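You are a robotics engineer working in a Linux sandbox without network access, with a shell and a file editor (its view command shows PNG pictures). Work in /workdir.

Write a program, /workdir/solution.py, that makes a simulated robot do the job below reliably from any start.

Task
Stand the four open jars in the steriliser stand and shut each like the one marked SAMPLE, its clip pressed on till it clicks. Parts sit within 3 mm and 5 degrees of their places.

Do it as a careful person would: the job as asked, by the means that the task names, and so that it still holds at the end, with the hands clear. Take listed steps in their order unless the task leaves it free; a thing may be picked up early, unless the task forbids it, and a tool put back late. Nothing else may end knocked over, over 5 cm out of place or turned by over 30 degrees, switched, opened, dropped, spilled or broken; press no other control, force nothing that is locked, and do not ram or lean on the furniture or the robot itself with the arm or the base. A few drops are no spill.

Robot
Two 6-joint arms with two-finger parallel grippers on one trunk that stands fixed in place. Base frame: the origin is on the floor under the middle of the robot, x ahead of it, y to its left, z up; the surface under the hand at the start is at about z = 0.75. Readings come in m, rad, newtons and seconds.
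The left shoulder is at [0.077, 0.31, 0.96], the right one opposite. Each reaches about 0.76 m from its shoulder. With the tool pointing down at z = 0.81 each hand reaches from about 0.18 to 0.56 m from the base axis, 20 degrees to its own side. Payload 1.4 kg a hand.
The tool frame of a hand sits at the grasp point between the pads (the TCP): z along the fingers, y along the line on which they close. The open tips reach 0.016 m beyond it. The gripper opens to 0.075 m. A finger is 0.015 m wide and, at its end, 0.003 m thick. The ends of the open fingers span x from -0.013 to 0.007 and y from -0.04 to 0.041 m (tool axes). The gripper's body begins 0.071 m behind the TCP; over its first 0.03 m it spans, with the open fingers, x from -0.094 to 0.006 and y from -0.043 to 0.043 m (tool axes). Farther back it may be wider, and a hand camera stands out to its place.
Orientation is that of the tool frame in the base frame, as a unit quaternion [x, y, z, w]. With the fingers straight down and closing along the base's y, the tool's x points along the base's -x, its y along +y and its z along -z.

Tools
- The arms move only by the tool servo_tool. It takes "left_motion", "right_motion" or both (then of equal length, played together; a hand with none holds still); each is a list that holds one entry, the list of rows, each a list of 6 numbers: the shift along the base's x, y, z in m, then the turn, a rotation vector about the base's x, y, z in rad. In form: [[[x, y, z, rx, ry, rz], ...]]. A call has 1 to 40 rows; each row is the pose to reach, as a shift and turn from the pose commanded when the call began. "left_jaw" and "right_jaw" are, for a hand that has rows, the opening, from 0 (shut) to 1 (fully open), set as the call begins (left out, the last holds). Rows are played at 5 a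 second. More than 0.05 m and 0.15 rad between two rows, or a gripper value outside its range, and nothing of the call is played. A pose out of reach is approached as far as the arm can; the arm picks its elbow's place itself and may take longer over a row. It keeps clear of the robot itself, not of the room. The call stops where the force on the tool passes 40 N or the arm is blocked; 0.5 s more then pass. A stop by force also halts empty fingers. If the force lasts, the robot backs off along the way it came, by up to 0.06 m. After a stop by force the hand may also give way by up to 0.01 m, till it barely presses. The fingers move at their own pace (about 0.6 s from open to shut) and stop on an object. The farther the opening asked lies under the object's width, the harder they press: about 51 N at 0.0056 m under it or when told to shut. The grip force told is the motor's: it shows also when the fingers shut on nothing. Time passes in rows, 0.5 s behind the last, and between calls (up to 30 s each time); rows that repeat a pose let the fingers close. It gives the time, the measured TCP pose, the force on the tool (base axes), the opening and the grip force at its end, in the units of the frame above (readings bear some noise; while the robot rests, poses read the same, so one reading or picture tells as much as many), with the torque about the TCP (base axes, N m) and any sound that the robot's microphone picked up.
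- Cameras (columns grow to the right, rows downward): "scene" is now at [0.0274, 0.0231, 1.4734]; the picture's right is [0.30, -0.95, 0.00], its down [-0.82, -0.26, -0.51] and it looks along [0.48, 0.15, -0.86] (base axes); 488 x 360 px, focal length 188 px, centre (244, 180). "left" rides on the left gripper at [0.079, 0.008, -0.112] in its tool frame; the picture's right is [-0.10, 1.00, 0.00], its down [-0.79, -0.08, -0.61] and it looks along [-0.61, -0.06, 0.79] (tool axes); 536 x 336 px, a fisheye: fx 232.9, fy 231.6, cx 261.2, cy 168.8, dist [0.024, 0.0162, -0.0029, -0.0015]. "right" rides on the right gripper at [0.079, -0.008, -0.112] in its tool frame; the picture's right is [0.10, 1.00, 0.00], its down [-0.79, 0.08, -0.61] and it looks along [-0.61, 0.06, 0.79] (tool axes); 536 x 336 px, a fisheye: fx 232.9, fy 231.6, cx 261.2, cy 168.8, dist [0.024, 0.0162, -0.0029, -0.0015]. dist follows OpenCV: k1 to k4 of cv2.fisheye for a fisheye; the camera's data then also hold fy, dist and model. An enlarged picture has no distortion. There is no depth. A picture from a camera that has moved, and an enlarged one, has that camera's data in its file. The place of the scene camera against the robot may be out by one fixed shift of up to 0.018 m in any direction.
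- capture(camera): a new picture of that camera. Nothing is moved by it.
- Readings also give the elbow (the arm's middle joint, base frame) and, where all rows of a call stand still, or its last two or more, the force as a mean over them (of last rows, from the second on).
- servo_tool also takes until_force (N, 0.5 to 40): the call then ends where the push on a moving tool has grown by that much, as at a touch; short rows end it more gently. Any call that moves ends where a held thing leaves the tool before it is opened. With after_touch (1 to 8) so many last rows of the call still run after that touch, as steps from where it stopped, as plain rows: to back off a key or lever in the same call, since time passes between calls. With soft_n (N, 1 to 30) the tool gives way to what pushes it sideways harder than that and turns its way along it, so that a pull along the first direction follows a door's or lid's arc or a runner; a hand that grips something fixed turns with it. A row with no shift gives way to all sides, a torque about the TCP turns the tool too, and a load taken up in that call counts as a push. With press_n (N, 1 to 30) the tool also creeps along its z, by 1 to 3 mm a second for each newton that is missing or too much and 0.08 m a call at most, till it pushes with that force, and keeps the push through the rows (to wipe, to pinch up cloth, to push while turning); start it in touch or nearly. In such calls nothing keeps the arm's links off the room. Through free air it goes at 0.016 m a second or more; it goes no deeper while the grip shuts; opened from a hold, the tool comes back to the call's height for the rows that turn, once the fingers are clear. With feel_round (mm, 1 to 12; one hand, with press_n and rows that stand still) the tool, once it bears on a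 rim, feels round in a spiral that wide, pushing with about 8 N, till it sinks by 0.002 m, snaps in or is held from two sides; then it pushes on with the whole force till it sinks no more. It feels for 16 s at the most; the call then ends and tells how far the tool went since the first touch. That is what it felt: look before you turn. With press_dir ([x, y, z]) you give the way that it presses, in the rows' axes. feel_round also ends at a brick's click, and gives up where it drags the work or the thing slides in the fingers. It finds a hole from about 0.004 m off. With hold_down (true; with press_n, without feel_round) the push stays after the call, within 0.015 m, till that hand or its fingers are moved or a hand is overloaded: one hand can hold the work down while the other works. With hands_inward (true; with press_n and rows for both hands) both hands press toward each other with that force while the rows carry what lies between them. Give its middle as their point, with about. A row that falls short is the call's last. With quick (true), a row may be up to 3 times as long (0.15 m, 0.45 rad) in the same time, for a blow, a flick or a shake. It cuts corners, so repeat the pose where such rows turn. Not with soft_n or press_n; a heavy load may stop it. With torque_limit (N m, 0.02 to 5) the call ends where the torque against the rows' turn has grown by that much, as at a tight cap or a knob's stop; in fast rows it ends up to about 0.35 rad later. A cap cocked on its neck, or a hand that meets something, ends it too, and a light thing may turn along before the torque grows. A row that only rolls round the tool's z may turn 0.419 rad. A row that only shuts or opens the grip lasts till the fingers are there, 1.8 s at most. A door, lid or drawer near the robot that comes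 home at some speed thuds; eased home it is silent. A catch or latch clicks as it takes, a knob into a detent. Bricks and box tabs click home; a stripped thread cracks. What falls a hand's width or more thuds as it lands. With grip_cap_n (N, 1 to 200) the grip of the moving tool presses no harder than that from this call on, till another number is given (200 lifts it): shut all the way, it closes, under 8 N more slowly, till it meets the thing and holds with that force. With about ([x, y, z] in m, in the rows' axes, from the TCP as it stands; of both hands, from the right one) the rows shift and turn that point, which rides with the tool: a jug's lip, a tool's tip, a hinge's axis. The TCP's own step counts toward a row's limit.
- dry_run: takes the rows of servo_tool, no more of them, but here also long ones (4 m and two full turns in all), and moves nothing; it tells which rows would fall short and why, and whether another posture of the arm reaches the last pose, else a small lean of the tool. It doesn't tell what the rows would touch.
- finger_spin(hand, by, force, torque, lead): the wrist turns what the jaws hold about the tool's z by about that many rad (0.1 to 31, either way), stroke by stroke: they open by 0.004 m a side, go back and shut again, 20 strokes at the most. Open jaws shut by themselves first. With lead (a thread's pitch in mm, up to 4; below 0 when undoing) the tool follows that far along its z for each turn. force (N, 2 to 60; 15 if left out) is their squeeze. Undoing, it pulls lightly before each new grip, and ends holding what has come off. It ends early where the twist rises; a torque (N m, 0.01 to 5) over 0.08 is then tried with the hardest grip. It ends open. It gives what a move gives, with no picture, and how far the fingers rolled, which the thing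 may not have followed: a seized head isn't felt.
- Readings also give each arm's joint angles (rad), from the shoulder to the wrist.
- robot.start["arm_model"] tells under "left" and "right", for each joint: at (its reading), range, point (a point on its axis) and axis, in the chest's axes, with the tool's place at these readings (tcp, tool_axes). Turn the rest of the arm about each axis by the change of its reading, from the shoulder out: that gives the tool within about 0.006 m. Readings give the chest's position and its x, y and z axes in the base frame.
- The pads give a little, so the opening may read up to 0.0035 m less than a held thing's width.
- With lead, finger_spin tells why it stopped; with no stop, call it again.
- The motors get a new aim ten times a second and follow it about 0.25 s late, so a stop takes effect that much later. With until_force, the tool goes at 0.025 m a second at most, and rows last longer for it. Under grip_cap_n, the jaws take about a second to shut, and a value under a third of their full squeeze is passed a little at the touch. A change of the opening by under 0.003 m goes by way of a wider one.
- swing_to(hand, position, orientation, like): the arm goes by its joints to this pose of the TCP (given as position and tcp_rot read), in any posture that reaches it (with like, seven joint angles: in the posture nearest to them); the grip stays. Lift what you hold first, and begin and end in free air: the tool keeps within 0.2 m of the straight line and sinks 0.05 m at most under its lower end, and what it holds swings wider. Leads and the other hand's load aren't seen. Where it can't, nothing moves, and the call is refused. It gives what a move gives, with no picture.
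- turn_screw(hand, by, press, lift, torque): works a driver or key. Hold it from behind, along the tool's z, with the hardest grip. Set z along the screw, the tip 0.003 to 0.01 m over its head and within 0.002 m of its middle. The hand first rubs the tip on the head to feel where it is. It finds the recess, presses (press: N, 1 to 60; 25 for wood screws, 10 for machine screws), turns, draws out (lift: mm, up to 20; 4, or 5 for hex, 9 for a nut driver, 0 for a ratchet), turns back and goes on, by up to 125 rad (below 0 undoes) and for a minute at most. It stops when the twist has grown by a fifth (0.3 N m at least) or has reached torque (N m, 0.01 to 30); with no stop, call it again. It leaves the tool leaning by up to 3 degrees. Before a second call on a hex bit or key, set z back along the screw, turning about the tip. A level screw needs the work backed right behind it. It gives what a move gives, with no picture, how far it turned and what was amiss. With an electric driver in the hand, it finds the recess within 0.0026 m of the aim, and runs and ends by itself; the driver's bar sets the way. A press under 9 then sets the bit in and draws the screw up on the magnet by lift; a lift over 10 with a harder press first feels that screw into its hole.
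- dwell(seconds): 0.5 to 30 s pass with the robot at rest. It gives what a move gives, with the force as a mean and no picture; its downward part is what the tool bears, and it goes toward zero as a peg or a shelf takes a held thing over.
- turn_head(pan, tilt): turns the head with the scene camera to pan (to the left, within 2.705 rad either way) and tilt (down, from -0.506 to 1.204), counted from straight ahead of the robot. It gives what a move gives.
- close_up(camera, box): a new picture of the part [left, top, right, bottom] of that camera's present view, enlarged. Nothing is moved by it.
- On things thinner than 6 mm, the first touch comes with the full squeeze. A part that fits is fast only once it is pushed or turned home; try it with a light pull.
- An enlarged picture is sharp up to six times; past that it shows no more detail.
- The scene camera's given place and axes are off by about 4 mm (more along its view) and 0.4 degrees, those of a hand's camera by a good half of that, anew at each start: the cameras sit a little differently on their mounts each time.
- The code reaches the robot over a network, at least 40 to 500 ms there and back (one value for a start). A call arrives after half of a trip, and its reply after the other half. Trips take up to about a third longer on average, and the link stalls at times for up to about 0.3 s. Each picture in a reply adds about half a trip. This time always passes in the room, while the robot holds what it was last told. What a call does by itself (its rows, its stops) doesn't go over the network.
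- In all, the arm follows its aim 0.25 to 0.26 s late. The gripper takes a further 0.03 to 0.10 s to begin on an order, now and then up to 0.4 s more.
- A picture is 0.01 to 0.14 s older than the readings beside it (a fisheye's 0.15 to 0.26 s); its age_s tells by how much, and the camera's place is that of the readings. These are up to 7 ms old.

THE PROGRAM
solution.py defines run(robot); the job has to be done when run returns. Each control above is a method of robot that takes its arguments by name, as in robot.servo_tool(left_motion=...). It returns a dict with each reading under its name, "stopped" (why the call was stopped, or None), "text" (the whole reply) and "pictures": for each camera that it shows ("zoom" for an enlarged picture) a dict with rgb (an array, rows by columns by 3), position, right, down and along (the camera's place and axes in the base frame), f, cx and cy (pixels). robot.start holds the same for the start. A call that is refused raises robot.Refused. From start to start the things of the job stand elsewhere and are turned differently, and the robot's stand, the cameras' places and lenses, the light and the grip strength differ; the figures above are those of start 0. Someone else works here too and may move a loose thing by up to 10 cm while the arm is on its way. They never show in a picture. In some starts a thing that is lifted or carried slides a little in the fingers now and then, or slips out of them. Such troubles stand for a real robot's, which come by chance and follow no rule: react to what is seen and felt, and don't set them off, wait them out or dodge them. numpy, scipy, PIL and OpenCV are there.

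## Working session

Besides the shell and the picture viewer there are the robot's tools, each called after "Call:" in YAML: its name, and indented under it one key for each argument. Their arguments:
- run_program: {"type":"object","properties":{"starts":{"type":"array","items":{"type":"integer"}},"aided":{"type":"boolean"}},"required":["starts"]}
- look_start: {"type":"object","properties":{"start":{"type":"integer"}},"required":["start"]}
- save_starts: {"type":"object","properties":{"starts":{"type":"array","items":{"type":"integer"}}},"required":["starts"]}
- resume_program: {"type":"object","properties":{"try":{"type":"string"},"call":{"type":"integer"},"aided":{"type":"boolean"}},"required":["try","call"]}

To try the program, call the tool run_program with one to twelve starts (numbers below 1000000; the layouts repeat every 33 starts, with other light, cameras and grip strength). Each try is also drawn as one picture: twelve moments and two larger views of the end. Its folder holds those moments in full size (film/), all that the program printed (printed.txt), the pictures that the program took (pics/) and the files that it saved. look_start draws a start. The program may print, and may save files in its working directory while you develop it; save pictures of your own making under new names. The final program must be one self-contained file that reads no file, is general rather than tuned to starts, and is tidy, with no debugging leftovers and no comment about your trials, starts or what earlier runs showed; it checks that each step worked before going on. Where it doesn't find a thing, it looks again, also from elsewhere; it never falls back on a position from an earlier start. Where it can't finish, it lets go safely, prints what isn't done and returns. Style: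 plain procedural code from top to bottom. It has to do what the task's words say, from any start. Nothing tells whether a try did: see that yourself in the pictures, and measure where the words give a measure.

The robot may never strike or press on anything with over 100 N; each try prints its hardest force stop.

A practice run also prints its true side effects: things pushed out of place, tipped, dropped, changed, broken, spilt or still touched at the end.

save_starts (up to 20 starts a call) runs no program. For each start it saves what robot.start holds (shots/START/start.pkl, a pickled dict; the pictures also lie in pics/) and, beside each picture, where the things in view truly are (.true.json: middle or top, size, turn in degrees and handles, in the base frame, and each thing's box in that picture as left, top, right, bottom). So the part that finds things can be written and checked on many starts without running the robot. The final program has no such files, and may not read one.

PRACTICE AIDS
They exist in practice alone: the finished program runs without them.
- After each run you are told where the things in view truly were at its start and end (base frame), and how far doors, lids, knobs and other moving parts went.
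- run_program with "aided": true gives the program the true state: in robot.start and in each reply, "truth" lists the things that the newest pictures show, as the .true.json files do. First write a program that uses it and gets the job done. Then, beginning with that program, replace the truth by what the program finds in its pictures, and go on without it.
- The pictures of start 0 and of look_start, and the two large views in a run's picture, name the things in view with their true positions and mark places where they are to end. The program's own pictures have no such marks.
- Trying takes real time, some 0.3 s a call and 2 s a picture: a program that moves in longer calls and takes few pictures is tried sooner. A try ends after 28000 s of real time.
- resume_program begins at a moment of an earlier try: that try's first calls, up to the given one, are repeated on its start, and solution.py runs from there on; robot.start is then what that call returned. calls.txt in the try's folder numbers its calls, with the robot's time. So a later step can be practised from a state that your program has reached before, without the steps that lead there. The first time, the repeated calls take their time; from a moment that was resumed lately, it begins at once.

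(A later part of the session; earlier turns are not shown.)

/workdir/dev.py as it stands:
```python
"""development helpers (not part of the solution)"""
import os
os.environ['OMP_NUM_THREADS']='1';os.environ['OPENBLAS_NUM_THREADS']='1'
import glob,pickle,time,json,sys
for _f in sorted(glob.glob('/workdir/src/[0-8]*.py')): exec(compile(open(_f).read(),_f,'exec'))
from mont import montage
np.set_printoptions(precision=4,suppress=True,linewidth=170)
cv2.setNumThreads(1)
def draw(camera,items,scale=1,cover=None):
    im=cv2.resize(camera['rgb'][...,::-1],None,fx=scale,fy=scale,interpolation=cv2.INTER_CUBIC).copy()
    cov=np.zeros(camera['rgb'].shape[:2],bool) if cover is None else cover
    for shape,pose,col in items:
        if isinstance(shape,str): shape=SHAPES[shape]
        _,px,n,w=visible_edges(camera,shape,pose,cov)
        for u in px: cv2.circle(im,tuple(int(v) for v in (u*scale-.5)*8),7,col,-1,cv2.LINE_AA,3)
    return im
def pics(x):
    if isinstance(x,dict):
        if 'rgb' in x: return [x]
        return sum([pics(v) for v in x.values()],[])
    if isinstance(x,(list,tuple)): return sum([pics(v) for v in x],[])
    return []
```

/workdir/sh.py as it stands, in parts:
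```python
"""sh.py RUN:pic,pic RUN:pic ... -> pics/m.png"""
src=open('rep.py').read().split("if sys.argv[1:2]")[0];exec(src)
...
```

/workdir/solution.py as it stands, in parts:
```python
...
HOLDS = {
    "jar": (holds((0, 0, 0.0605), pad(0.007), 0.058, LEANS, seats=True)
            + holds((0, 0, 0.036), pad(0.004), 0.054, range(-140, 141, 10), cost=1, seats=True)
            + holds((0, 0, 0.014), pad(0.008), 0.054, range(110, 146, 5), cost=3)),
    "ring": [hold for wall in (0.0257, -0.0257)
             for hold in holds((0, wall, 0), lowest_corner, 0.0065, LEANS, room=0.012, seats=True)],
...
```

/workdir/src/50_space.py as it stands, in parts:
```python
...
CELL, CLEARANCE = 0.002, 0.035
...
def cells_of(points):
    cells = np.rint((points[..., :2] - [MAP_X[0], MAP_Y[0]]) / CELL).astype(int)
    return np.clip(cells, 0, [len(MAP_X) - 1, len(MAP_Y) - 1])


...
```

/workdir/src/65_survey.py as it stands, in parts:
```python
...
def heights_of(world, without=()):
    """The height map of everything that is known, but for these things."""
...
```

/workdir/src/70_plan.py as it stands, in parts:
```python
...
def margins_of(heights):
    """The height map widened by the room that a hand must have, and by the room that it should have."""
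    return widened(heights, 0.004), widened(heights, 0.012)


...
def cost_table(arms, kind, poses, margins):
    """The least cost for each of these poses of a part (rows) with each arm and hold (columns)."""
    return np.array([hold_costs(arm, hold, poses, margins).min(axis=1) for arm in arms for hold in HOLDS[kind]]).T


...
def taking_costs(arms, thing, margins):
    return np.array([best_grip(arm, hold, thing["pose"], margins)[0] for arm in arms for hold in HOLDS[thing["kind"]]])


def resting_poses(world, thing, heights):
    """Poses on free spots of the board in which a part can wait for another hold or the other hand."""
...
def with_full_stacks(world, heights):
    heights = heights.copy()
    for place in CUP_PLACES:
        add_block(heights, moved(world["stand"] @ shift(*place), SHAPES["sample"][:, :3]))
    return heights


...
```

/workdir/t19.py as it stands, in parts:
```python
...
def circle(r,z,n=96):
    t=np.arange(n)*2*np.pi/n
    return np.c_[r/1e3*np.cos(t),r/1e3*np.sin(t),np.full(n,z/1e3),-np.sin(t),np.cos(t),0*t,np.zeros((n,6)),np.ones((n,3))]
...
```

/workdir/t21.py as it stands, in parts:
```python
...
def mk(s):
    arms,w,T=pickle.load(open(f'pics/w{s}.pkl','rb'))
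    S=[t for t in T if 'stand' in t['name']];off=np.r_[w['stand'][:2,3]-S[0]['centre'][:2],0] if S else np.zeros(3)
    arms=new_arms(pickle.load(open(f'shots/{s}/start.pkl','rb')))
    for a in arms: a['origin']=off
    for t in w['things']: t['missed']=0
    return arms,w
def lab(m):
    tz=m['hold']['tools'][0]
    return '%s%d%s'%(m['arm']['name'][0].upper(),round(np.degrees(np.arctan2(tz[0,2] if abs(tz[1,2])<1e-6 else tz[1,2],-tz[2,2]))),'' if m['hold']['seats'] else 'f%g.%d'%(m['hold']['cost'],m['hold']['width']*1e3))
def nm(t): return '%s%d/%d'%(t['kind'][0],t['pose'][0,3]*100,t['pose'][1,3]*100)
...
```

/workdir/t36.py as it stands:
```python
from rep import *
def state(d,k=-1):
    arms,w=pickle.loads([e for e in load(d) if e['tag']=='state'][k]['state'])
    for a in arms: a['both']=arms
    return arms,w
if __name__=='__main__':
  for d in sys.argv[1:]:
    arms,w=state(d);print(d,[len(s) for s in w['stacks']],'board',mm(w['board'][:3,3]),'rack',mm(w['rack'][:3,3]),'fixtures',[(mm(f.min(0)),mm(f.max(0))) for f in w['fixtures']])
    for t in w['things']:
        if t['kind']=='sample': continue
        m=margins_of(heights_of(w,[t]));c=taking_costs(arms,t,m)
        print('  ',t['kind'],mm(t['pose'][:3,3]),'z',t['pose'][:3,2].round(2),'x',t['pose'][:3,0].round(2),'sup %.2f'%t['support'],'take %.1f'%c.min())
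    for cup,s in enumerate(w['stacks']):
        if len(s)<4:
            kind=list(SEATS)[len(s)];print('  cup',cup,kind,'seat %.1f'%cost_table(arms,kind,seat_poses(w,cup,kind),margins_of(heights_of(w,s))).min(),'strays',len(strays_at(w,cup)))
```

```bash
cd /workdir && cat src/65_survey.py; cat exp/dbg.py; cat t21.py
```

```text
# ---------------------------------------------------------------- finding things

SURVEY_FOCAL = 800
WORK_MIDDLE = np.array([0.43, 0.1, BOARD])
BOARD_HALF = (0.165, 0.43)
RACK_TOP = BOARD + 0.014
# The ways a thing can rest: its turn from upright, the height of its landmark, and the yaws that differ.
EVERY_YAW = np.radians(np.arange(0, 360, 15))
RESTS = {
    "sample": [(0, 0.113, EVERY_YAW[:12])],
    "clip": [(0, 0.036, EVERY_YAW[:12]), (np.pi / 2, 0.008, EVERY_YAW), (np.pi, 0.006, EVERY_YAW[:12])],
    "ring": [(0, 0.0015, EVERY_YAW)],
    "lid": [(0, 0.008, [0]), (0.42, 0.014, [0, np.pi])],
    "jar": [(0, 0.036, [0]), (np.radians(88), 0.028, EVERY_YAW)],
}
# The landmark is the middle of a thing's coloured patch: its height in the thing, and the patch's radii.
LANDMARKS = {"sample": (0.0897, 0, 0.008), "clip": (0.036, 0, 0.008), "ring": (0.0015, 0.022, 0.029),
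             "lid": (0.008, 0, 0.024), "jar": (0.036, 0, 0.028)}
LEAST_COLOUR = {"sample": 0.12, "clip": 0.04, "ring": 0.12, "lid": 0.3, "jar": 0.12}
LEAST_SUPPORT = {"sample": 0.38, "clip": 0.5, "ring": 0.62, "lid": 0.35, "jar": 0.48}


def overview(robot, scene):
    """One sharp picture of the whole work area, put together from six enlarged ones."""
    size = np.array(scene["rgb"].shape[1::-1])
    half = size / 2 * scene["f"] / SURVEY_FOCAL
    middle = project(scene, WORK_MIDDLE)
    tiles = [close_up(robot, "scene", scene, scene["pose"], middle + half * [i, j] * 0.98, half)
             for i in (-2, 0, 2) for j in (-1, 1)]
    return stitched(tiles)


def stitched(tiles):
    """One camera from enlarged pictures that share a pose and a focal length."""
    size = np.array(tiles[0]["rgb"].shape[1::-1])
    centres = np.array([tile["centre"] / tile["f"] * SURVEY_FOCAL for tile in tiles])
    centre = centres.max(axis=0)
    width, height = np.ceil(centre - centres.min(axis=0) + size).astype(int)
    pixels = np.dstack(np.meshgrid(np.arange(width), np.arange(height))) + 0.5
    total, weights = np.zeros((height, width, 3)), np.zeros((height, width, 1))
    for tile in tiles:
        inside = (pixels - centre) / SURVEY_FOCAL * tile["f"] + tile["centre"]
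        weight = np.maximum(np.minimum(inside, size - inside).min(axis=2, keepdims=True), 1e-3)
        total += sample(tile["rgb"], inside) * weight
        weights += weight
    return {"pose": tiles[0]["pose"], "f": SURVEY_FOCAL, "centre": centre, "rgb": (total / weights).astype(np.float32)}


def from_above(camera, image, height):
    """An image of the camera, laid out like the height map on the level at this height."""
    return sample(image.astype(np.float32), project(camera, level_grid(MAP_X, MAP_Y, height)))


def colour_masks(camera, cast):
    red, yellow = np.moveaxis(tints(camera) - cast, 2, 0)
    grey = np.log(cv2.GaussianBlur(camera["rgb"].astype(np.float32).mean(axis=2), (0, 0), 1) + 25)
    mottled = (np.hypot(*np.gradient(grey)) > 0.04) & (red > 0.1)
    knob = (red < -0.07) & (yellow < -0.17) & (red + yellow < -0.34)
    return {"sample": knob, "clip": knob, "ring": (red > 0.5) & (yellow > 0.3),
            "lid": (red < -0.04) & (np.abs(yellow - 0.09) < 0.13), "jar": (red > 0.4) | mottled}


def box_corners(half_x, half_y, low, high):
    return np.array([(x, y, z) for x in (-half_x, half_x) for y in (-half_y, half_y) for z in (low, high)])


ROBOT_SLAB = box_corners(0.17, 0.46, 0, 0.866)


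def find_board(camera, stand):
    """The pose of the board's top: the rectangle that is least yellow against the table round it."""
    yellow, best = from_above(camera, tints(camera)[..., 1], BOARD), (-np.inf, None)
    offsets = level_grid(np.arange(-100, 101) * CELL, np.arange(-230, 231) * CELL, 0.0)
    for yaw in np.radians(np.arange(-4, 4.1, 0.5)):
        outside = (np.abs(moved(turn("z", -yaw), offsets)[..., :2]) - BOARD_HALF).max(axis=-1)
        scores = cv2.filter2D(yellow, -1, np.clip(outside / CELL, -1, 1) * (np.abs(outside) < 0.012))
        scores[np.abs(MAP_X - stand[0, 3]) > 0.15] = scores[:, np.abs(MAP_Y - stand[1, 3]) > 0.2] = -np.inf
        i, j = np.unravel_index(np.argmax(scores), scores.shape)
        best = max(best, (scores[i, j], shift(MAP_X[i], MAP_Y[j], BOARD) @ turn("z", yaw)), key=lambda pair: pair[0])
    return best[1]


def silhouettes(camera, clouds):
    """The pixels that the hulls of these clouds of points hide."""
    cover = np.zeros(camera["rgb"].shape[:2], np.uint8)
    for points in clouds:
        cv2.fillConvexPoly(cover, cv2.convexHull(np.clip(project(camera, points), -9e3, 9e3).astype(np.int32)), 1)
    return cv2.dilate(cover, np.ones((5, 5))) > 0


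def points_of(thing):
    return moved(thing["pose"], SHAPES[thing["kind"]][:, :3])


def landmark(thing):
    return moved(thing["pose"], [[0, 0, LANDMARKS[thing["kind"]][0]]])[0]


def is_among(thing, others, distance):
    return any(np.linalg.norm(landmark(thing) - landmark(other)) < distance
               for other in others if other["kind"] == thing["kind"])


def in_front(camera, clouds, point):
    """The clouds of points that stand nearer to the camera than this point."""
    foot = camera["pose"][:2, 3]
    return [cloud for cloud in clouds if np.linalg.norm(cloud[:, :2].mean(axis=0) - foot) < np.linalg.norm(point[:2] - foot)]


def patches(camera, mask, kind):
    """The pixels at which a mask looks most like the coloured patch of this kind, best first."""
    _, inner, outer = LANDMARKS[kind]
    level = BOARD + RESTS[kind][-1][1]
    away = np.hypot(*np.mgrid[-15:16, -15:16]) * CELL
    kernel = ((away >= inner) & (away <= outer)).astype(np.float32)
    scores = cv2.filter2D(from_above(camera, np.pad(mask[1:-1, 1:-1], 1), level), -1, kernel / kernel.sum())
    scores = cv2.GaussianBlur(scores, (0, 0), 0.6 * (outer - inner) / CELL / 2)
    scores[(MAP_X < 0.17) | (MAP_X > 0.765)] = scores[:, np.abs(MAP_Y - WORK_MIDDLE[1]) > 0.6] = 0
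    cells = np.argwhere((scores == widened(scores, 0.024)) & (scores > LEAST_COLOUR[kind]))
    cells = cells[np.argsort(-scores[tuple(cells.T)])][:9]
    return project(camera, np.c_[MAP_X[cells[:, 0]], MAP_Y[cells[:, 1]], np.full(len(cells), level)])


def refit(camera, thing, reach, cover, tilt=0.1):
    """The thing as the picture shows it, looked for within about this reach of where it is thought to be."""
    pose, support = fit_shape(camera, SHAPES[thing["kind"]], thing["pose"], shift(*landmark(thing)),
                              [reach, reach, reach * 0.7, tilt, tilt, 0.1], cover)
    return dict(thing, pose=pose, support=support)


def floor_under(camera, pixel, height, ground):
    """The level of the ground on which a landmark of this height rests, if the pixel shows it."""
    levels = np.arange(0.86, TABLE - 0.002, -0.001)
    places = on_level(camera, np.tile(pixel, (len(levels), 1)), levels[:, None] + height)
    return levels[np.argmax(height_at(ground, places) >= levels - 0.0005)]


def slid(camera, thing, lift):
    """The thing moved along its line of sight till it is this much higher."""
    ray = camera["pose"][:3, 3] - landmark(thing)
    return dict(thing, pose=shift(*ray / ray[2] * lift) @ thing["pose"])


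def recognise(camera, kind, pixel, grounds, cover):
    """The thing of this kind that best explains the picture round a coloured patch, on any of the grounds."""
    fits = []
    for tilt, height, yaws in RESTS[kind]:
        for floor in {floor_under(camera, pixel, height, ground) for ground in grounds}:
            place = on_level(camera, pixel[None], floor + height)[0]
            steps = np.linspace(-0.024, 0.024, 9) if len(yaws) == 1 else (-0.012, 0, 0.012)
            poses = [shift(*place + [x, y, 0]) @ turn("z", yaw) @ turn("y", tilt) @ shift(z=-LANDMARKS[kind][0])
                     for yaw in yaws for x, y in (product(steps, steps) if kind == "jar" else [(0, 0)])]
            poses.sort(key=lambda pose: -edge_support(camera, SHAPES[kind], pose, cover, slack=2.5))
            fits += [refit(camera, {"kind": kind, "pose": pose}, 0.004, cover) for pose in poses[:3]]
    thing = max(fits, key=lambda thing: thing["support"])
    return slid(camera, thing, max(sunk_by(thing, grounds[0], 0.03), 0))


def rough_stand(camera):
    """A first guess at the stand's pose, from where the picture shows a regular grid of holes."""
    spots = find_holes(camera, shift(*WORK_MIDDLE[:2], PLATE), 0.33)
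    if len(spots) < 30:
        return None
    distances, neighbours = cKDTree(spots).query(spots, 3)
    regular = (np.abs(distances[:, 1:] / HOLE_PITCH - 1) < 0.15).all(axis=1)
    if regular.sum() < 15:
        return None
    links = (spots[neighbours[regular, 1]] - spots[regular]) @ [1, 1j]
    return shift(*WORK_MIDDLE[:2] + np.median(spots[regular], axis=0), PLATE) @ turn("z", np.angle((links**4).sum()) / 4)


def level(pose, height):
    """The pose set upright at this height."""
    return shift(*pose[:2, 3], height) @ turn("z", np.arctan2(pose[1, 0], pose[0, 0]))


def first_look(robot):
    """The scene camera, the stand and the board, placed so that they agree; None if the stand doesn't show."""
    for pan in (0.0, 0.3, -0.3):
        robot.turn_head(pan=pan, tilt=1.03)
        scene = camera_of(robot.capture(camera="scene")["pictures"]["scene"])
        view = overview(robot, scene)
        stand = rough_stand(view)
        seen = None if stand is None else sight_stand(scene_view(robot, scene, stand[:3, 3], 1100), stand)
        if seen is not None:
            stand = level(scene["pose"] @ np.linalg.inv(seen), PLATE)
            scene["pose"] = view["pose"] = stand @ seen
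            return {"scene": scene, "cast": colour_cast(view, stand), "stand": stand, "board": find_board(view, stand),
                    "fixtures": {}, "things": [], "stacks": [[] for _ in CUP_PLACES], "disproved": [],
                    "lost": WORK_MIDDLE, "unfound": 0}
    return None


def ground_of(world, blocks=()):
    """The height map of the table, the board and the stand's plate, with these blocks on them."""
    heights = np.full((len(MAP_X), len(MAP_Y)), TABLE, np.float32)
    for block in (moved(world["board"], box_corners(*BOARD_HALF, 0, 0)), moved(world["stand"], PLATE_SHAPE[:, :3]), *blocks):
        add_block(heights, block)
    return heights


def sunk_by(thing, ground, limit):
    """How far a thing would have to rise to rest on the ground; 0 if that is beyond the limit either way."""
    points = points_of(thing)
    depth = (-height_at(widened(-ground, 0.004), points) - points[:, 2]).max()
    return depth if abs(depth) < limit else 0.0


def heights_of(world, without=()):
    """The height map of everything that is known, but for these things."""
    blocks = [ROBOT_SLAB, *world["fixtures"].values()]
    for quarter in range(4):
        corner = world["stand"] @ turn("z", quarter * np.pi / 2)
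        blocks += [moved(corner @ shift(*CUP_PLACES[0]), SHAPES["cup"][:, :3]),
                   moved(corner @ shift(x=0.103), box_corners(0.009, 0.024, 0, 0.04))]
    blocks += [points_of(thing) for thing in sum(world["stacks"], world["things"])
               if not any(thing is other for other in without)]
    return ground_of(world, blocks)


def grounds_of(world):
    """The height maps of what a loose thing may lie on: without the cups and their stacks, and with them."""
    return ground_of(world, world["fixtures"].values()), heights_of(world, world["things"])


def wanted(world, kind):
    """How many things of this kind are still to be found; one that the fingers missed twice doesn't count."""
    known = sum(thing["kind"] == kind and thing["missed"] < 2 for thing in sum(world["stacks"], world["things"]))
    return max((1 if kind == "sample" else len(CUP_PLACES)) - known, 0)


def note_fixtures(world, camera):
    """Take the block under the sample and the rack under a row of rings into the height map."""
    fixtures = world["fixtures"]
    for thing in world["things"]:
        if thing["kind"] == "sample":
            fixtures["block"] = moved(shift(*thing["pose"][:2, 3]), box_corners(0.042, 0.042, BOARD, 0.786))
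    rings = [thing for thing in world["things"] if thing["kind"] == "ring"]
    if len(rings) > 2 and "rack" not in fixtures:
        racked = [slid(camera, ring, RACK_TOP - ring["pose"][2, 3]) for ring in rings]
        places = moved(np.linalg.inv(world["board"]), [landmark(ring) for ring in racked])
        in_row = np.abs(places[:, 1] - np.median(places[:, 1])) < 0.012
        if in_row.sum() > 2:
            fixtures["rack"] = moved(world["board"] @ shift(y=np.median(places[:, 1])),
                                     box_corners(BOARD_HALF[0], 0.018, 0, RACK_TOP - BOARD))
            for index in np.flatnonzero(in_row):
                rings[index]["pose"] = racked[index]["pose"]


def find_things(world, camera, cast, hidden=()):
    """Add to the world the things that it lacks and the picture shows, but for what has been disproved."""
    masks = colour_masks(camera, cast)
    for kind in RESTS:
        if wanted(world, kind) > 0:
            known, fixtures = [*map(points_of, sum(world["stacks"], world["things"]))], world["fixtures"].values()
            mask = masks[kind] & ~silhouettes(camera, [*hidden, *known, *(fixtures if kind == "jar" else [])])
            grounds, found = grounds_of(world), []
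            for pixel in patches(camera, mask, kind):
                cover = silhouettes(camera, [*hidden, *in_front(camera, known, on_level(camera, pixel[None], BOARD)[0])])
                found.append(recognise(camera, kind, pixel, grounds, cover))
            found.sort(key=lambda thing: -thing["support"] - 0.2 * mask[silhouettes(camera, [points_of(thing)])].mean())
            for thing in found:
                new = not (is_among(thing, world["things"], 0.025) or is_among(thing, world["disproved"], 0.012))
                if wanted(world, kind) > 0 and thing["support"] > LEAST_SUPPORT[kind] and new:
                    world["things"].append(dict(thing, missed=0, doubtful=thing["support"] < LEAST_SUPPORT[kind] + 0.1))
            note_fixtures(world, camera)




# ======== development harness
import pickle,copy,traceback,time as _time,base64,zlib
LOG=[];KEEP=[];_N=[0];_T=[0.0];LIMIT={'moves':30}
def _slim(x):
    if isinstance(x,dict):
        if 'rgb' in x: return {k:(np.zeros(v.shape[:2]+(0,),np.uint8) if k=='rgb' else _slim(v)) for k,v in x.items() if k!='log'}
        return {k:_slim(v) for k,v in x.items() if k!='both'}
    if isinstance(x,list): return [_slim(v) for v in x]
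    return copy.deepcopy(x)
def note(tag,**k): LOG.append(dict(k,tag=tag,n=_N[0],t=_T[0]))
def _flush(): pickle.dump(LOG,open('log.pkl','wb'))
class _Done(Exception): pass
class _Spy:
    def __init__(s,r): s.r=r;s.start=r.start;s.Refused=r.Refused
    def __getattr__(s,name):
        def f(**k):
            _N[0]+=1;rep=getattr(s.r,name)(**k)
            if 'time_s' in rep: _T[0]=rep['time_s']
            if name=='close_up' and rep.get('truth'): note('truth',truth=rep['truth'])
            if name not in('close_up','capture'):
                txt=rep['text'];snd=[l for l in txt.split('\n') if any(w in l.lower() for w in('sound','click','thud','heard','crack'))]
                note('call',name=name,stopped=rep['stopped'],snd=snd,text=txt if rep['stopped'] or snd else None,r={q:rep[q] for q in rep if 'force' in q or 'width' in q})
            return rep
        return f
_close_up=close_up
def close_up(*a):
    c=_close_up(*a);c['n']=_N[0];c['name']=a[1]
    if a[1]!='scene': note('pic',cam={k:v for k,v in c.items() if k!='rgb'},png=cv2.imencode('.jpg',c['rgb'][...,::-1],[cv2.IMWRITE_JPEG_QUALITY,98,cv2.IMWRITE_JPEG_SAMPLING_FACTOR,cv2.IMWRITE_JPEG_SAMPLING_FACTOR_444])[1])
    return c
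_overview=overview
def overview(*a):
    c=_overview(*a);note('view',cam={k:v for k,v in c.items() if k!='rgb'},png=cv2.imencode('.jpg',c['rgb'][...,::-1].astype(np.uint8),[cv2.IMWRITE_JPEG_QUALITY,97,cv2.IMWRITE_JPEG_SAMPLING_FACTOR,cv2.IMWRITE_JPEG_SAMPLING_FACTOR_444])[1]);return c
_fit_shape=fit_shape
def fit_shape(camera,shape,guess,frame,spread,cover=None):
    pose,s=_fit_shape(camera,shape,guess,frame,spread,cover)
    if camera.get('name','scene')!='scene':
        kind=[k for k in SHAPES if SHAPES[k] is shape]
        note('fit',pic=camera['n'],campose=camera['pose'],kind=kind[0] if kind else None,shape=None if kind else shape.astype(np.float32),guess=guess,frame=frame,spread=spread,pose=pose,support=s,by=traceback.extract_stack()[-2].name,cover=None if cover is None else zlib.compress(np.packbits(cover).tobytes()))
    return pose,s
_play=play
def play(robot,arm,rows,opening=None):
    r=_play(robot,arm,rows,opening)
    note('play',arm=arm['name'],by=traceback.extract_stack()[-2].name,rows=len(rows),tip=tip_pose(arm),joints=arm['joints'].copy(),lag=arm['command']-arm['joints'],opening=arm['opening'],load=arm['load']);return r
_creep=creep
def creep(robot,arm,target,*a,**k):
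    note('creep',target=target,tol=a,start=step_between(tip_pose(arm),target));m=_creep(robot,arm,target,*a,**k);note('crept',miss=step_between(tip_pose(arm),target));return m
_take=take
def take(*a):
    r=_take(*a);note('took',ok=r,opening=a[2]['opening']);return r
_put=put
def put(*a):
    r=_put(*a);note('put',ok=r,pose=a[3]['pose'],off=min([(np.linalg.inv(a[1]['stand'])@a[3]['pose'])[:3,3]-[*c,SEATS[a[3]['kind']]] for c in CUP_PLACES],key=np.linalg.norm));return r
def _tap(name):
    f=globals()[name]
    def g(*a,**k):
        note('in',f=name);r=f(*a,**k);note('out',f=name,r=r);return r
    globals()[name]=g
for _f in ('square_up','search','lower','draw_near','calibrate'): _tap(_f)
_anchor=anchor
def anchor(robot,arm,joints):
    j=arm['joints'].copy();by=traceback.extract_stack()[-2].name;_anchor(robot,arm,joints)
    note('anchor',by=by,command=joints.copy(),joints=j,after=arm['joints'].copy())
    if by=='play': note('out',f='anchor',r=None)
_sbh=stand_by_holes
def stand_by_holes(c,st):
    r=_sbh(c,st);note('holes',pic=c['n'],step=None if r is None else step_between(st,r));return r
_next_move=next_move
def next_move(arms,world):
    note('state',state=pickle.dumps(_slim([arms,world])));_flush();KEEP[:]=arms,world
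    if LIMIT['moves']<=0: raise _Done()
    LIMIT['moves']-=1
    t=_time.process_time();m=_next_move(arms,world)
    if m: note('move',kind=m['thing']['kind'],arm=m['arm']['name'],pose=m['thing']['pose'].copy(),goal=m['goal'],final=m['stack'] is not None,cost=m['cost'],hold=m['hold']['tools'][0],cpu=_time.process_time()-t)
    return m
_run=run
def main(robot): _run(robot)
def run(robot):
    try: main(_Spy(robot))
    except _Done: pass
    except Exception: print(traceback.format_exc()[-900:])
    finally:
        if KEEP: note('state',state=pickle.dumps(_slim(KEEP)))
        _flush()
# planner over the layouts as the finder saw them
from data import *
from t36 import state
import copy
def mk(s):
    arms,w,T=pickle.load(open(f'pics/w{s}.pkl','rb'))
    S=[t for t in T if 'stand' in t['name']];off=np.r_[w['stand'][:2,3]-S[0]['centre'][:2],0] if S else np.zeros(3)
    arms=new_arms(pickle.load(open(f'shots/{s}/start.pkl','rb')))
    for a in arms: a['origin']=off
    for t in w['things']: t['missed']=0
    return arms,w
def lab(m):
    tz=m['hold']['tools'][0]
    return '%s%d%s'%(m['arm']['name'][0].upper(),round(np.degrees(np.arctan2(tz[0,2] if abs(tz[1,2])<1e-6 else tz[1,2],-tz[2,2]))),'' if m['hold']['seats'] else 'f%g.%d'%(m['hold']['cost'],m['hold']['width']*1e3))
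def nm(t): return '%s%d/%d'%(t['kind'][0],t['pose'][0,3]*100,t['pose'][1,3]*100)
exec(open('src/90_job.py').read())
if __name__=='__main__':
  for s in [int(a) for a in sys.argv[1:]] or range(33):
    arms,w=mk(s);t0=time.time();o='';n=0
    for n in range(40):
        m=next_move(arms,w)
        if m is None: break
        th=m['thing'];was=nm(th);th['pose']=m['goal']
        if m['stack'] is None: o+='%s:%s(%.0f)>%s '%(was,lab(m),m['cost'],nm(th))
        else:
            if m['cost']>5.5: o+='%s:%s(%.0f) '%(was,lab(m),m['cost'])
            forget(w,th);m['stack'].append(th)
    left=[nm(t) for t in w['things'] if t['kind']!='sample']
    print(s,n,o,'FAIL '+','.join(left) if left or n<16 else '','%.0fs'%(time.time()-t0),flush=True)
```

```bash
cd /workdir && cat t39.py; echo ------; cat t40.py; echo -----; cat data.py | head -30; diff <(cat /tmp/src_bak2/70_plan.py) src/70_plan.py | head -120
```

```text
# all candidates of a kind with colour coverage: t39.py kind layouts
from data import *
kind=sys.argv[1];rows=[]
for s in map(int,sys.argv[2:]):
    arms,w,view,T=first(DIRS[s]);_,w,_=pickle.load(open(f'pics/w{s}.pkl','rb'))
    w['things']=[t for t in w['things'] if list(RESTS).index(t['kind'])<list(RESTS).index(kind)]
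    masks=colour_masks(view,w['cast']);known=[*map(points_of,w['things'])];fx=w['fixtures'].values()
    mask=masks[kind]&~silhouettes(view,[*known,*(fx if kind=='jar' else [])]);G=[ground_of(w,fx),heights_of(w,w['things'])]
    S=[t for t in T if 'stand' in t['name']];off=np.r_[w['stand'][:2,3]-S[0]['centre'][:2],0] if S else 0
    o=[];F=[]
    for p in patches(view,mask,kind):
        t=recognise(view,kind,p,G,silhouettes(view,in_front(view,known,on_level(view,p[None],BOARD)[0])));F.append(t)
        c=moved(t['pose'],[[0,0,MID[kind]]])[0]-off;e=min([np.linalg.norm(c-u['centre']) for u in T if KN[kind] in u['name']]+[9])
        if e<.015 or t['support']>.3: o.append('%s%d/%d'%('T' if e<.015 else 'x[%d,%d]'%(c[0]*100,c[1]*100),t['support']*100,masks[kind][silhouettes(view,[points_of(t)])].mean()*100))
    print(s,' '.join(o),flush=True)
    im=view['rgb'].astype(np.uint8);im[mask]=im[mask]//2+np.uint8([0,0,127])
    cv2.imwrite(f'pics/c{s}.png',draw(dict(view,rgb=im),[(kind,t['pose'],(0,255,0)) for t in F]))
------
# why a layout fails
from t21 import *
for s in map(int,sys.argv[1:]):
    arms,w=mk(s);w0=copy.deepcopy(w)
    for n in range(40):
        m=next_move(arms,w)
        if m is None: break
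        th=m['thing'];th['pose']=m['goal']
        if m['stack'] is not None: forget(w,th);m['stack'].append(th)
    pickle.dump((arms,w),open(f'pics/e{s}.pkl','wb'))
    for t in w['things']:
        if t['kind']=='sample': continue
        c=[taking_costs(arms,t,margins_of(h)).min() for h in (heights_of(w,[t]),heights_of(w0,w0['things']),ground_of(w))]
        print(s,nm(t),'z',t['pose'][:3,2].round(2),'y',t['pose'][:3,1].round(2),'take end/start/bare',np.round(c,1),'dist',[round(np.linalg.norm(landmark(t)[:2]-a['base'][:2]-a['origin'][:2]),3) for a in arms])
    for cup,st in enumerate(w['stacks']):
        if len(st)<4:
            kind=list(SEATS)[len(st)];c=cost_table(arms,kind,seat_poses(w,cup,kind),margins_of(heights_of(w,st)));c[:,[not h['seats'] for a in arms for h in HOLDS[kind]]]=np.inf;print('  cup',cup,kind,'seat %.1f'%c.min())
-----
"""data.py : first overview of each logged layout, with truth"""
from rep import *
KN={'jar':'ratat','ring':'rubber','lid':'lid','clip':'clip'}
MID={'jar':.037,'ring':.0015,'lid':.0075,'clip':.021}
def merged(L,a,b):
    T=[]
    for e in L:
        if e['tag']=='truth' and a<e['n']<=b:
            tr=e['truth'];tr=tr if isinstance(tr,list) else tr.get('things',sum([v if isinstance(v,list) else v.get('things',[]) for v in tr.values()],[]))
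            for t in tr:
                if not any(o['name']==t['name'] and np.linalg.norm(np.subtract(o['centre'],t['centre']))<.004 for o in T): T.append(t)
    return T
def first(d):
    L=load(d);v=[e for e in L if e['tag']=='view'];arms,w=pickle.loads([e for e in L if e['tag']=='state'][0]['state'])
    for a in arms: a['both']=arms
    e=v[0];view=dict(e['cam'],rgb=cv2.imdecode(e['png'],1)[...,::-1].astype(np.float32),pose=w['scene']['pose'])
    w.update(cast=colour_cast(view,w['stand']),lost=WORK_MIDDLE,things=[],fixtures={},board=find_board(view,w['stand']),disproved=[]);w.pop('rack',None)
    return arms,w,view,merged(L,e['n']-6,e['n'])
DIRS={}
for p in ('019','020','021','023','024'):
    for d in sorted(glob.glob('/workdir/runs/%s_*'%p)): DIRS[int(d.split('start')[1])%33]=os.path.basename(d)
def errs(w,T):
    o='';S=[t for t in T if 'stand' in t['name']];off=np.r_[w['stand'][:2,3]-S[0]['centre'][:2],0] if S else 0
    for t in w['things']:
        if t['kind']=='sample': continue
        p=moved(t['pose'],[[0,0,MID[t['kind']]]])[0]-off;U=[u for u in T if KN[t['kind']] in u['name']]
        if not U: continue
        u=min(U,key=lambda u:np.linalg.norm(p-u['centre']));e=np.linalg.norm(p-u['centre']);tl=np.degrees(np.arccos(t['pose'][2,2]))
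        if (e>.007 or abs(tl-u['tilt'])>10) and not(t['kind']=='clip' and e>.05 and t['support']>.65): o+=' %s(%d,%d,%d) e%d tilt %d:%d s%.2f'%(t['kind'],*(p*1e3),e*1e3,tl,u['tilt'],t['support'])
    return o
4a5
> PUSH_GAP = 0.009
7c8
< def holds(place, pinch, width, leans, spins=EVERY_YAW, slews=(0,), cost=0.0, room=0.02, seats=False, twist=0.0):
---
> def holds(place, pinch, width, leans, spins=EVERY_YAW, twist=0.0, room=0.02, **traits):
9,13c10,15
<     Each has the tool's pose in the part's frame for all the spins that come to the same.
<     A light part may be taken askew by one of the slews; the fingers turn it square as they shut.
<     Only holds in which the camera measures the part well serve to seat it; the others serve to fetch it."""
<     return [{"pinch": shift(*pinch(lean)), "width": width, "cost": cost, "opening": min(width + room, FULL_OPENING),
<              "spins": spins, "slews": np.radians(slews), "seats": seats,
---
>     Each has the tool's pose in the part's frame for all the spins that come to the same. The traits are
>     play: how far from the width the fingers may come to rest;
>     slews: the yaws and tilts by which a light part may be taken askew, for the fingers to turn it square;
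>     upright: whether the hold only works on a part that stands;
>     seats: whether the camera measures the part well enough in it to seat it. The others serve to fetch it."""
>     return [{"pinch": shift(*pinch(lean)), "width": width, "opening": min(width + room, FULL_OPENING), "spins": spins,
15c17,18
<                                 @ np.linalg.inv(shift(*pinch(lean))) for spin in spins])}
---
>                                 @ np.linalg.inv(shift(*pinch(lean))) for spin in spins]),
>              "cost": 0.0, "play": 0.003, "slews": [(0, 0)], "upright": False, "seats": False, **traits}
29d31
< SLEWS = (0, -15, 15, -30, 30)
31c33,37
< # The dearest holds take a far part by its near edge, or twist the hand so that its camera clears the table.
---
> SLANTS = np.radians([32, 49, -32, -49])
> SLEWS = [(0, 0), (0.26, 0), (-0.26, 0)]
> TIPPED = [(yaw, tilt) for yaw, _ in SLEWS for tilt in (0, 0.45, -0.45, 0.55, -0.55, 0.65, -0.65)]
> KNOB = {"slews": SLEWS, "upright": True}
> # The dearer holds turn a part over, take a far one by its near edge, or twist the hand to keep its camera up.
33,45c39,54
<     "jar": (holds((0, 0, 0.0605), pad(0.007), 0.058, LEANS, seats=True)
<             + holds((0, 0, 0.036), pad(0.004), 0.054, range(-140, 141, 10), cost=1, seats=True)
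<             + holds((0, 0, 0.014), pad(0.008), 0.054, range(110, 146, 5), cost=3)),
<     "ring": [hold for wall in (0.0257, -0.0257)
<              for hold in holds((0, wall, 0), lowest_corner, 0.0065, LEANS, room=0.012, seats=True)],
<     "lid": (holds((0, 0, 0.0095), pad(0.01), 0.058, LEANS, seats=True)
<             + holds((-0.006, 0, 0.01), pad(0.013), 0.058, FAR_LEANS, cost=2)),
<     "clip": (holds((0, 0, 0.0385), pad(0.01), 0.018, LEANS, ALONG, SLEWS, seats=True)
<              + holds((0, 0, 0.037), pad(0.01), 0.016, LEANS, ACROSS, SLEWS, 0.5)
<              + holds((0, 0, 0.018), pad(0.008), 0.0634, range(-180, 180, 10), ALONG, SLEWS[:3], 2)
<              + holds((-0.006, 0, 0.0385), pad(0.013), 0.018, FAR_LEANS, ALONG, SLEWS, 3)
<              + [hold for twist in ACROSS
<                 for hold in holds((0, 0, 0.035), pad(0.009), 0.019, FAR_LEANS, ALONG, SLEWS, 4, 0.036, twist=twist)]),
---
>     "jar": [*holds((0, 0, 0.0605), pad(0.007), 0.057, LEANS, seats=True),
>             *holds((0, 0, 0.036), pad(0.004), 0.055, range(-140, 141, 10), cost=1, seats=True),
>             *holds((0, 0, 0.014), pad(0.008), 0.053, range(110, 146, 5), cost=3)],
>     "ring": [*holds((0, 0.0257, 0), lowest_corner, 0.0052, LEANS, room=0.0133, seats=True),
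>              *holds((0, -0.0257, 0), lowest_corner, 0.0052, LEANS, room=0.0133, seats=True)],
>     "lid": [*holds((0, 0, 0.0095), pad(0.01), 0.057, LEANS, seats=True),
>             *holds((-0.006, 0, 0.01), pad(0.013), 0.056, FAR_LEANS, cost=2)],
>     "clip": [*holds((0, 0, 0.0385), pad(0.01), 0.017, LEANS, ALONG, seats=True, **KNOB),
>              *holds((0, 0, 0.037), pad(0.01), 0.015, LEANS, ACROSS, cost=0.5, **KNOB),
>              *holds((0, 0, 0.018), pad(0.008), 0.066, range(-180, 180, 10), ALONG, cost=2, play=0.006, slews=SLEWS),
>              *holds((-0.004, 0, 0.0385), pad(0.013), 0.017, FAR_LEANS, ALONG, cost=3, **KNOB),
>              *holds((-0.024, 0, 0.027), pad(0.01), 0.0155, FAR_LEANS, ACROSS, cost=3, **KNOB),
>              *(hold for slant in SLANTS for hold in holds((0, 0, 0.0385), pad(0.01), 0.022, LEANS[6::2],
>                                                           slant + ALONG, cost=3, upright=True)),
>              *(hold for twist in ACROSS for hold in holds((0, 0, 0.035), pad(0.009), 0.012, [90], ALONG, twist, 0.04,
>                                                           cost=5, slews=TIPPED))],
47,49c56,57
< # A lid that no hold reaches is drawn nearer with the shut fingertips on its top.
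< DRAWING = [hold for twist in ACROSS
<            for hold in holds((-0.01, 0, 0.015), pad(0.016), 0.0, range(20, 56, 5), room=0.0, twist=twist)]
---
> # A lid that no hold reaches is pushed along the table with the shut fingertips.
> PUSHES = [hold for twist in (0, *ACROSS) for hold in holds((0, 0, 0.006), pad(0.016), 0.0, range(20, 60, 5), twist=twist)]
67,68c75
<     line_of_sight = np.outer([0.3, 0.5, 0.7], arm["mount"][:3, 3])
<     hand = np.r_[hand_points(opening), line_of_sight]
---
>     hand, sight = hand_points(opening), moved(tools[chosen], np.linspace([0.03, 0, 0], arm["mount"][:3, 3], 6)[1:-1])
71a79
>     blind = (sight[..., 2] + 0.012 < height_at(margins[0], sight)).any(axis=1)
76c84
<     costs[chosen] = np.where(tight[:, :-len(line_of_sight)].min(axis=1) > -0.002, awkward + 2 * cramped, np.inf)
---
>     costs[chosen] = np.where(tight.min(axis=1) > -0.002, awkward + 2 * cramped + 4 * blind, np.inf)
79a88,94
> def hold_costs(arm, hold, poses, margins):
>     """How awkward a hold is for each of these poses of a part (rows) in each of its spins (columns)."""
>     costs = tool_costs(arm, (poses[:, None] @ hold["tools"]).reshape(-1, 4, 4), hold["opening"], margins)
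>     costs = costs.reshape(len(poses), len(hold["tools"])) + hold["cost"] / 2
>     return np.where(hold["upright"] & (poses[:, 2, 2:3] < 0.7), np.inf, costs)
> 
> 
82,84c97
<     return np.array([tool_costs(arm, (poses[:, None] @ hold["tools"]).reshape(-1, 4, 4), hold["opening"], margins)
<                      .reshape(len(poses), len(hold["tools"])).min(axis=1) + hold["cost"] / 2
<                      for arm in arms for hold in HOLDS[kind]]).T
---
>     return np.array([hold_costs(arm, hold, poses, margins).min(axis=1) for arm in arms for hold in HOLDS[kind]]).T
89,93c102,106
<     pivot = shift(*(pose @ hold["tools"][0] @ hold["pinch"])[:3, 3])
<     slewed = np.array([pivot @ turn("z", slew) @ np.linalg.inv(pivot) @ pose for slew in hold["slews"]])
<     tools = slewed[:, None] @ hold["tools"]
<     costs = tool_costs(arm, tools.reshape(-1, 4, 4), hold["opening"], margins).reshape(len(slewed), -1)
<     costs += hold["cost"] / 2 + (hold["slews"][:, None] / 0.3)**2
---
>     pinch = shift(*(hold["tools"][0] @ hold["pinch"])[:3, 3])
>     pivot = shift(*(pose @ pinch)[:3, 3])
>     slewed = np.array([pivot @ turn("z", yaw) @ np.linalg.inv(pivot) @ pose @ pinch @ turn("y", tilt) @ np.linalg.inv(pinch)
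>                        for yaw, tilt in hold["slews"]])
>     costs = hold_costs(arm, hold, slewed, margins) + (np.square(hold["slews"]) @ [11, 2])[:, None]
95c108
<     return costs[slew, spin], tools[slew, spin], np.linalg.inv(hold["tools"][spin])
---
>     return costs[slew, spin], slewed[slew] @ hold["tools"][spin], np.linalg.inv(hold["tools"][spin])
114c127
<     """The first move on a thing's cheapest way. The table tells the costs of holding it at each pose,
---
>     """The first move on a thing's cheapest way. The table tells the costs of holding it at each pose (row),
116d128
<     final = np.isfinite(onward)
123c135
```

```bash
cd /workdir && (python3 t40.py 14 26 > /tmp/a.txt 2>&1 & python3 t40.py 12 > /tmp/b.txt 2>&1; wait); cat /tmp/a.txt /tmp/b.txt; python3 rep.py b 026 2>&1 | cut -c1-420 | head -60
```

```text
14 c70/-3 z [ 0.02 -0.03  1.  ] y [-1.    0.1   0.02] take end/start/bare [4.3 4.3 4.3] dist [np.float64(0.719), np.float64(0.691)]
14 l69/2 z [-0.04 -0.03  1.  ] y [-0.    1.    0.03] take end/start/bare [inf inf 6.6] dist [np.float64(0.687), np.float64(0.708)]
  cup 2 lid seat 0.0
26 c70/5 z [-0.02  0.02  1.  ] y [-0.15  0.99 -0.02] take end/start/bare [9.7 7.7 3.9] dist [np.float64(0.686), np.float64(0.73)]
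  cup 2 clip seat 0.0
12 c74/4 z [ 0.01 -0.01  1.  ] y [-0.64 -0.77  0.  ] take end/start/bare [inf 7.9 7.9] dist [np.float64(0.726), np.float64(0.761)]
12 l74/-15 z [-0.03 -0.01  1.  ] y [0.   1.   0.01] take end/start/bare [inf inf 6.2] dist [np.float64(0.816), np.float64(0.693)]
  cup 2 lid seat 0.1
026_start66 t3028 [4, 4, 3, 4] loose ['clip'] | 4 Jl30[264 stopped in row 10 (left hand): the held thing left the tool; the comma ] NOPUT|19 Cl40 re re re NOPUT|20 Cl20 NOTAKE|22 Cr58 re re re re[1093 stopped in row 5 (right hand): the arm was blocked; the commanded pose ] re NOPUT|23 Cr64 NOTAKE|24 Cr64 NOTAKE|25 Cl58 re re re re re re NOPUT|26 Cl60~ NOTAKE|27 Cl62~ NOPUT|28 Cl56 NOTAKE|29 Cl62~ NOTAKE moves 30
026_start67 t5075 [0, 0, 0, 0] loose ['clip', 'clip', 'clip', 'clip', 'ring', 'ring', 'ring', 'ring', 'lid', 'lid', 'lid', 'jar', 'jar', 'jar', 'lid', 'jar'] | 8 Jl30 re re re re re re NOPUT|9 Jl35 re re re re re re NOPUT|10 Jl35 re re re re re re NOPUT|11 Jr35 re re re re re NOPUT|12 Jl35 re re re re re re NOPUT|13 Jl42 re re re re re NOPUT|14 Jr40 re re re re re re NOPUT|15 Jr40 re re re re re NOPUT|16 Jl35 re re r
026_start70 t2616 [4, 4, 4, 4] loose [] | 16 Cr-130~ NOTAKE|17 Cr-130~ NOTAKE SEARCH|18 Cr-130~ NOTAKE|20 Cr58 re re[1061 stopped in row 5 (right hand): the arm was blocked; the commanded pose ] re[1077 stopped in row 5 (right hand): the arm was blocked; the commanded pose ] re[1092 stopped in row 5 (right hand): the arm was blocked; the commanded pose ] re NOPUT|21 Cr56 NOTAKE moves 23
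026_start71 t1444 [4, 4, 4, 4] loose [] | 5 Rl25 SQ SQ 0.8|6 Rl15 NOTAKE|8 Rl10 NOTAKE moves 19
026_start72 t1672 [4, 4, 4, 4] loose [] | 0 Jr15[182 stopped in row 8 (right hand): the held thing left the tool; the comma ] NOTAKE|7 Rl10 NOTAKE|10 Rl0 NOTAKE|17 Cr25 2.3 moves 21
026_start76 t1747 [4, 4, 4, 4] loose [] | 10 Lr35 NOTAKE|15 Cr40[742 stopped in row 5 (right hand): the arm was blocked; the commanded pose ] re[762 stopped in row 5 (right hand): the arm was blocked; the commanded pose ] re[778 stopped in row 5 (right hand): the arm was blocked; the commanded pose ] re[795 stopped in row 5 (right hand): the arm was blocked; the commanded pose ] re NOPUT|16 Cr40 re re 0.9 moves 19
026_start77 t2026 [4, 4, 3, 4] loose ['clip'] | 6 Rl15 SQ SQ 1.3|18 Cl58~ NOTAKE|19 Cr58~ NOTAKE|20 Cr62~ NOTAKE|21 Cr62~ NOTAKE moves 22
026_start78 t2070 [4, 4, 2, 4] loose ['clip', 'lid'] | 4 Jl10 NOPUT|5 Jl10[341 stopped in row 7 (left hand): the held thing left the tool; the comman ] NOTAKE|12 Ll30[637 stopped in row 7 (left hand): the held thing left the tool; the comman ] NOTAKE|16 Cl40 NOTAKE|19 Cr42 0.6 SEARCH SEARCH SEARCH moves 20
026_start80 t2335 [4, 4, 2, 4] loose ['clip', 'lid'] | 2 Ll42~[146 stopped in row 10 (left hand): the held thing left the tool; the comma ] NOPUT|18 Ll54~ NOTAKE SEARCH|19 Ll58~ NOTAKE SEARCH SEARCH SEARCH|22 Ll50~ NOTAKE|23 Ll58 NOTAKE|24 Ll20 NOTAKE moves 29
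026_start89 t2179 [4, 4, 4, 4] loose [] | 14 Cl25 NOTAKE|17 Cr130~ NOTAKE|18 Cr130~ ANCH|19 Cl60 NOTAKE|20 Cl54 NOTAKE|21 Cl62 re NOPUT|22 Cl52 NOTAKE|23 Cl62 re re re 0.5 moves 24
026_start92 t1591 [4, 4, 3, 4] loose ['clip'] | 0 Cl54~ NOTAKE|1 Cl48~ NOTAKE|2 Cr54~ NOTAKE|5 Jl5 NOTAKE|6 Jl5 re re 0.9 moves 19
026_start98 t3886 [4, 4, 4, 4] loose [] | 0 Jl5 ANCH NOTAKE|12 Ll-15 NOTAKE SEARCH|15 Cr42 re re[891 stopped in row 5 (right hand): the arm was blocked; the commanded pose ] re re NOPUT|17 Ll-15 NOTAKE SEARCH|18 Ll-20 NOTAKE SEARCH|19 Lr-15~ NOTAKE SEARCH|20 Ll-15 NOTAKE SEARCH|21 Lr-20~ NOTAKE SEARCH moves 25
```

```bash
cd /workdir && cat > t46.py <<'E'
# top view of height maps of layouts: t46.py layouts
from t21 import *
ims=[]
for s in map(int,sys.argv[1:]):
    arms,w=mk(s);h=heights_of(w)
    im=cv2.applyColorMap(np.clip((h-0.745)/0.13*255,0,255).astype(np.uint8),cv2.COLORMAP_TURBO)
    for a in arms:
        c=cells_of(a['base']+a['origin'])
        for r in (.68,.72): cv2.circle(im,(int(c[1]),int(c[0])),int(r/CELL),(255,255,255),1)
    im=im[60:420,100:650][::-1,::-1].copy();cv2.putText(im,str(s),(5,20),0,.6,(255,255,255),2);ims.append(im)
while len(ims)%3: ims.append(ims[0]*0)
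cv2.imwrite('pics/m.png',np.vstack([np.hstack(ims[i:i+3]) for i in range(0,len(ims),3)]))
E
python3 t46.py 1 11 12 14 26 0
```

```text
(no output)
```

View /workdir/pics/m.png

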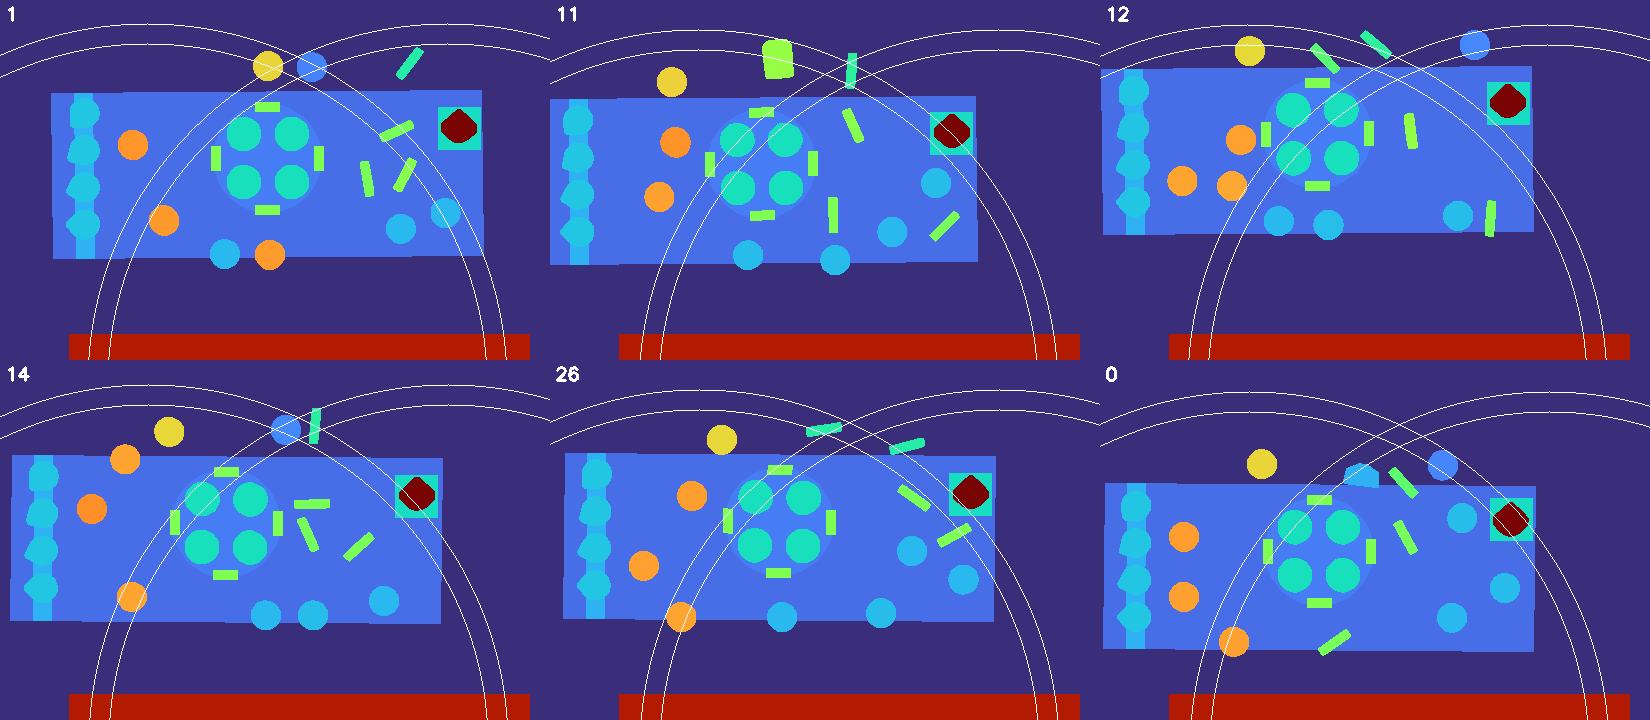

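```bash
cd /workdir && cat > t47.py <<'E'
# per hold: take cost and best put-down cost: t47.py layout name
from t21 import *
s=int(sys.argv[1]);arms,w=mk(s)
for t in w['things']:
    if nm(t) in sys.argv[2:]:
        h=heights_of(w,[t]);tk=taking_costs(arms,t,margins_of(h));rests=resting_poses(w,t,h)
        tb=cost_table(arms,t['kind'],rests,margins_of(with_full_stacks(w,h)));H=HOLDS[t['kind']]
        print(nm(t),len(rests))
        for i in np.argsort(tk)[:14]:
            if np.isfinite(tk[i]):
                a,k=divmod(i,len(H));print('  ',lab({'arm':arms[a],'hold':H[k]}),'take %.1f put %.1f n%d'%(tk[i],tb[:,i].min(),np.isfinite(tb[:,i]).sum()))
E
python3 t47.py 14 c70/-3 l69/2; python3 t47.py 26 c70/5; python3 t47.py 12 c74/4
```

```text
c70/-3 228
   R-48f3.22 take 6.4 put 4.2 n31
l69/2 19
c70/5 360
   L90f5.12 take 7.7 put inf n0
   R90f5.12 take 9.5 put inf n0
c74/4 468
   L90f5.12 take 7.9 put inf n0
```

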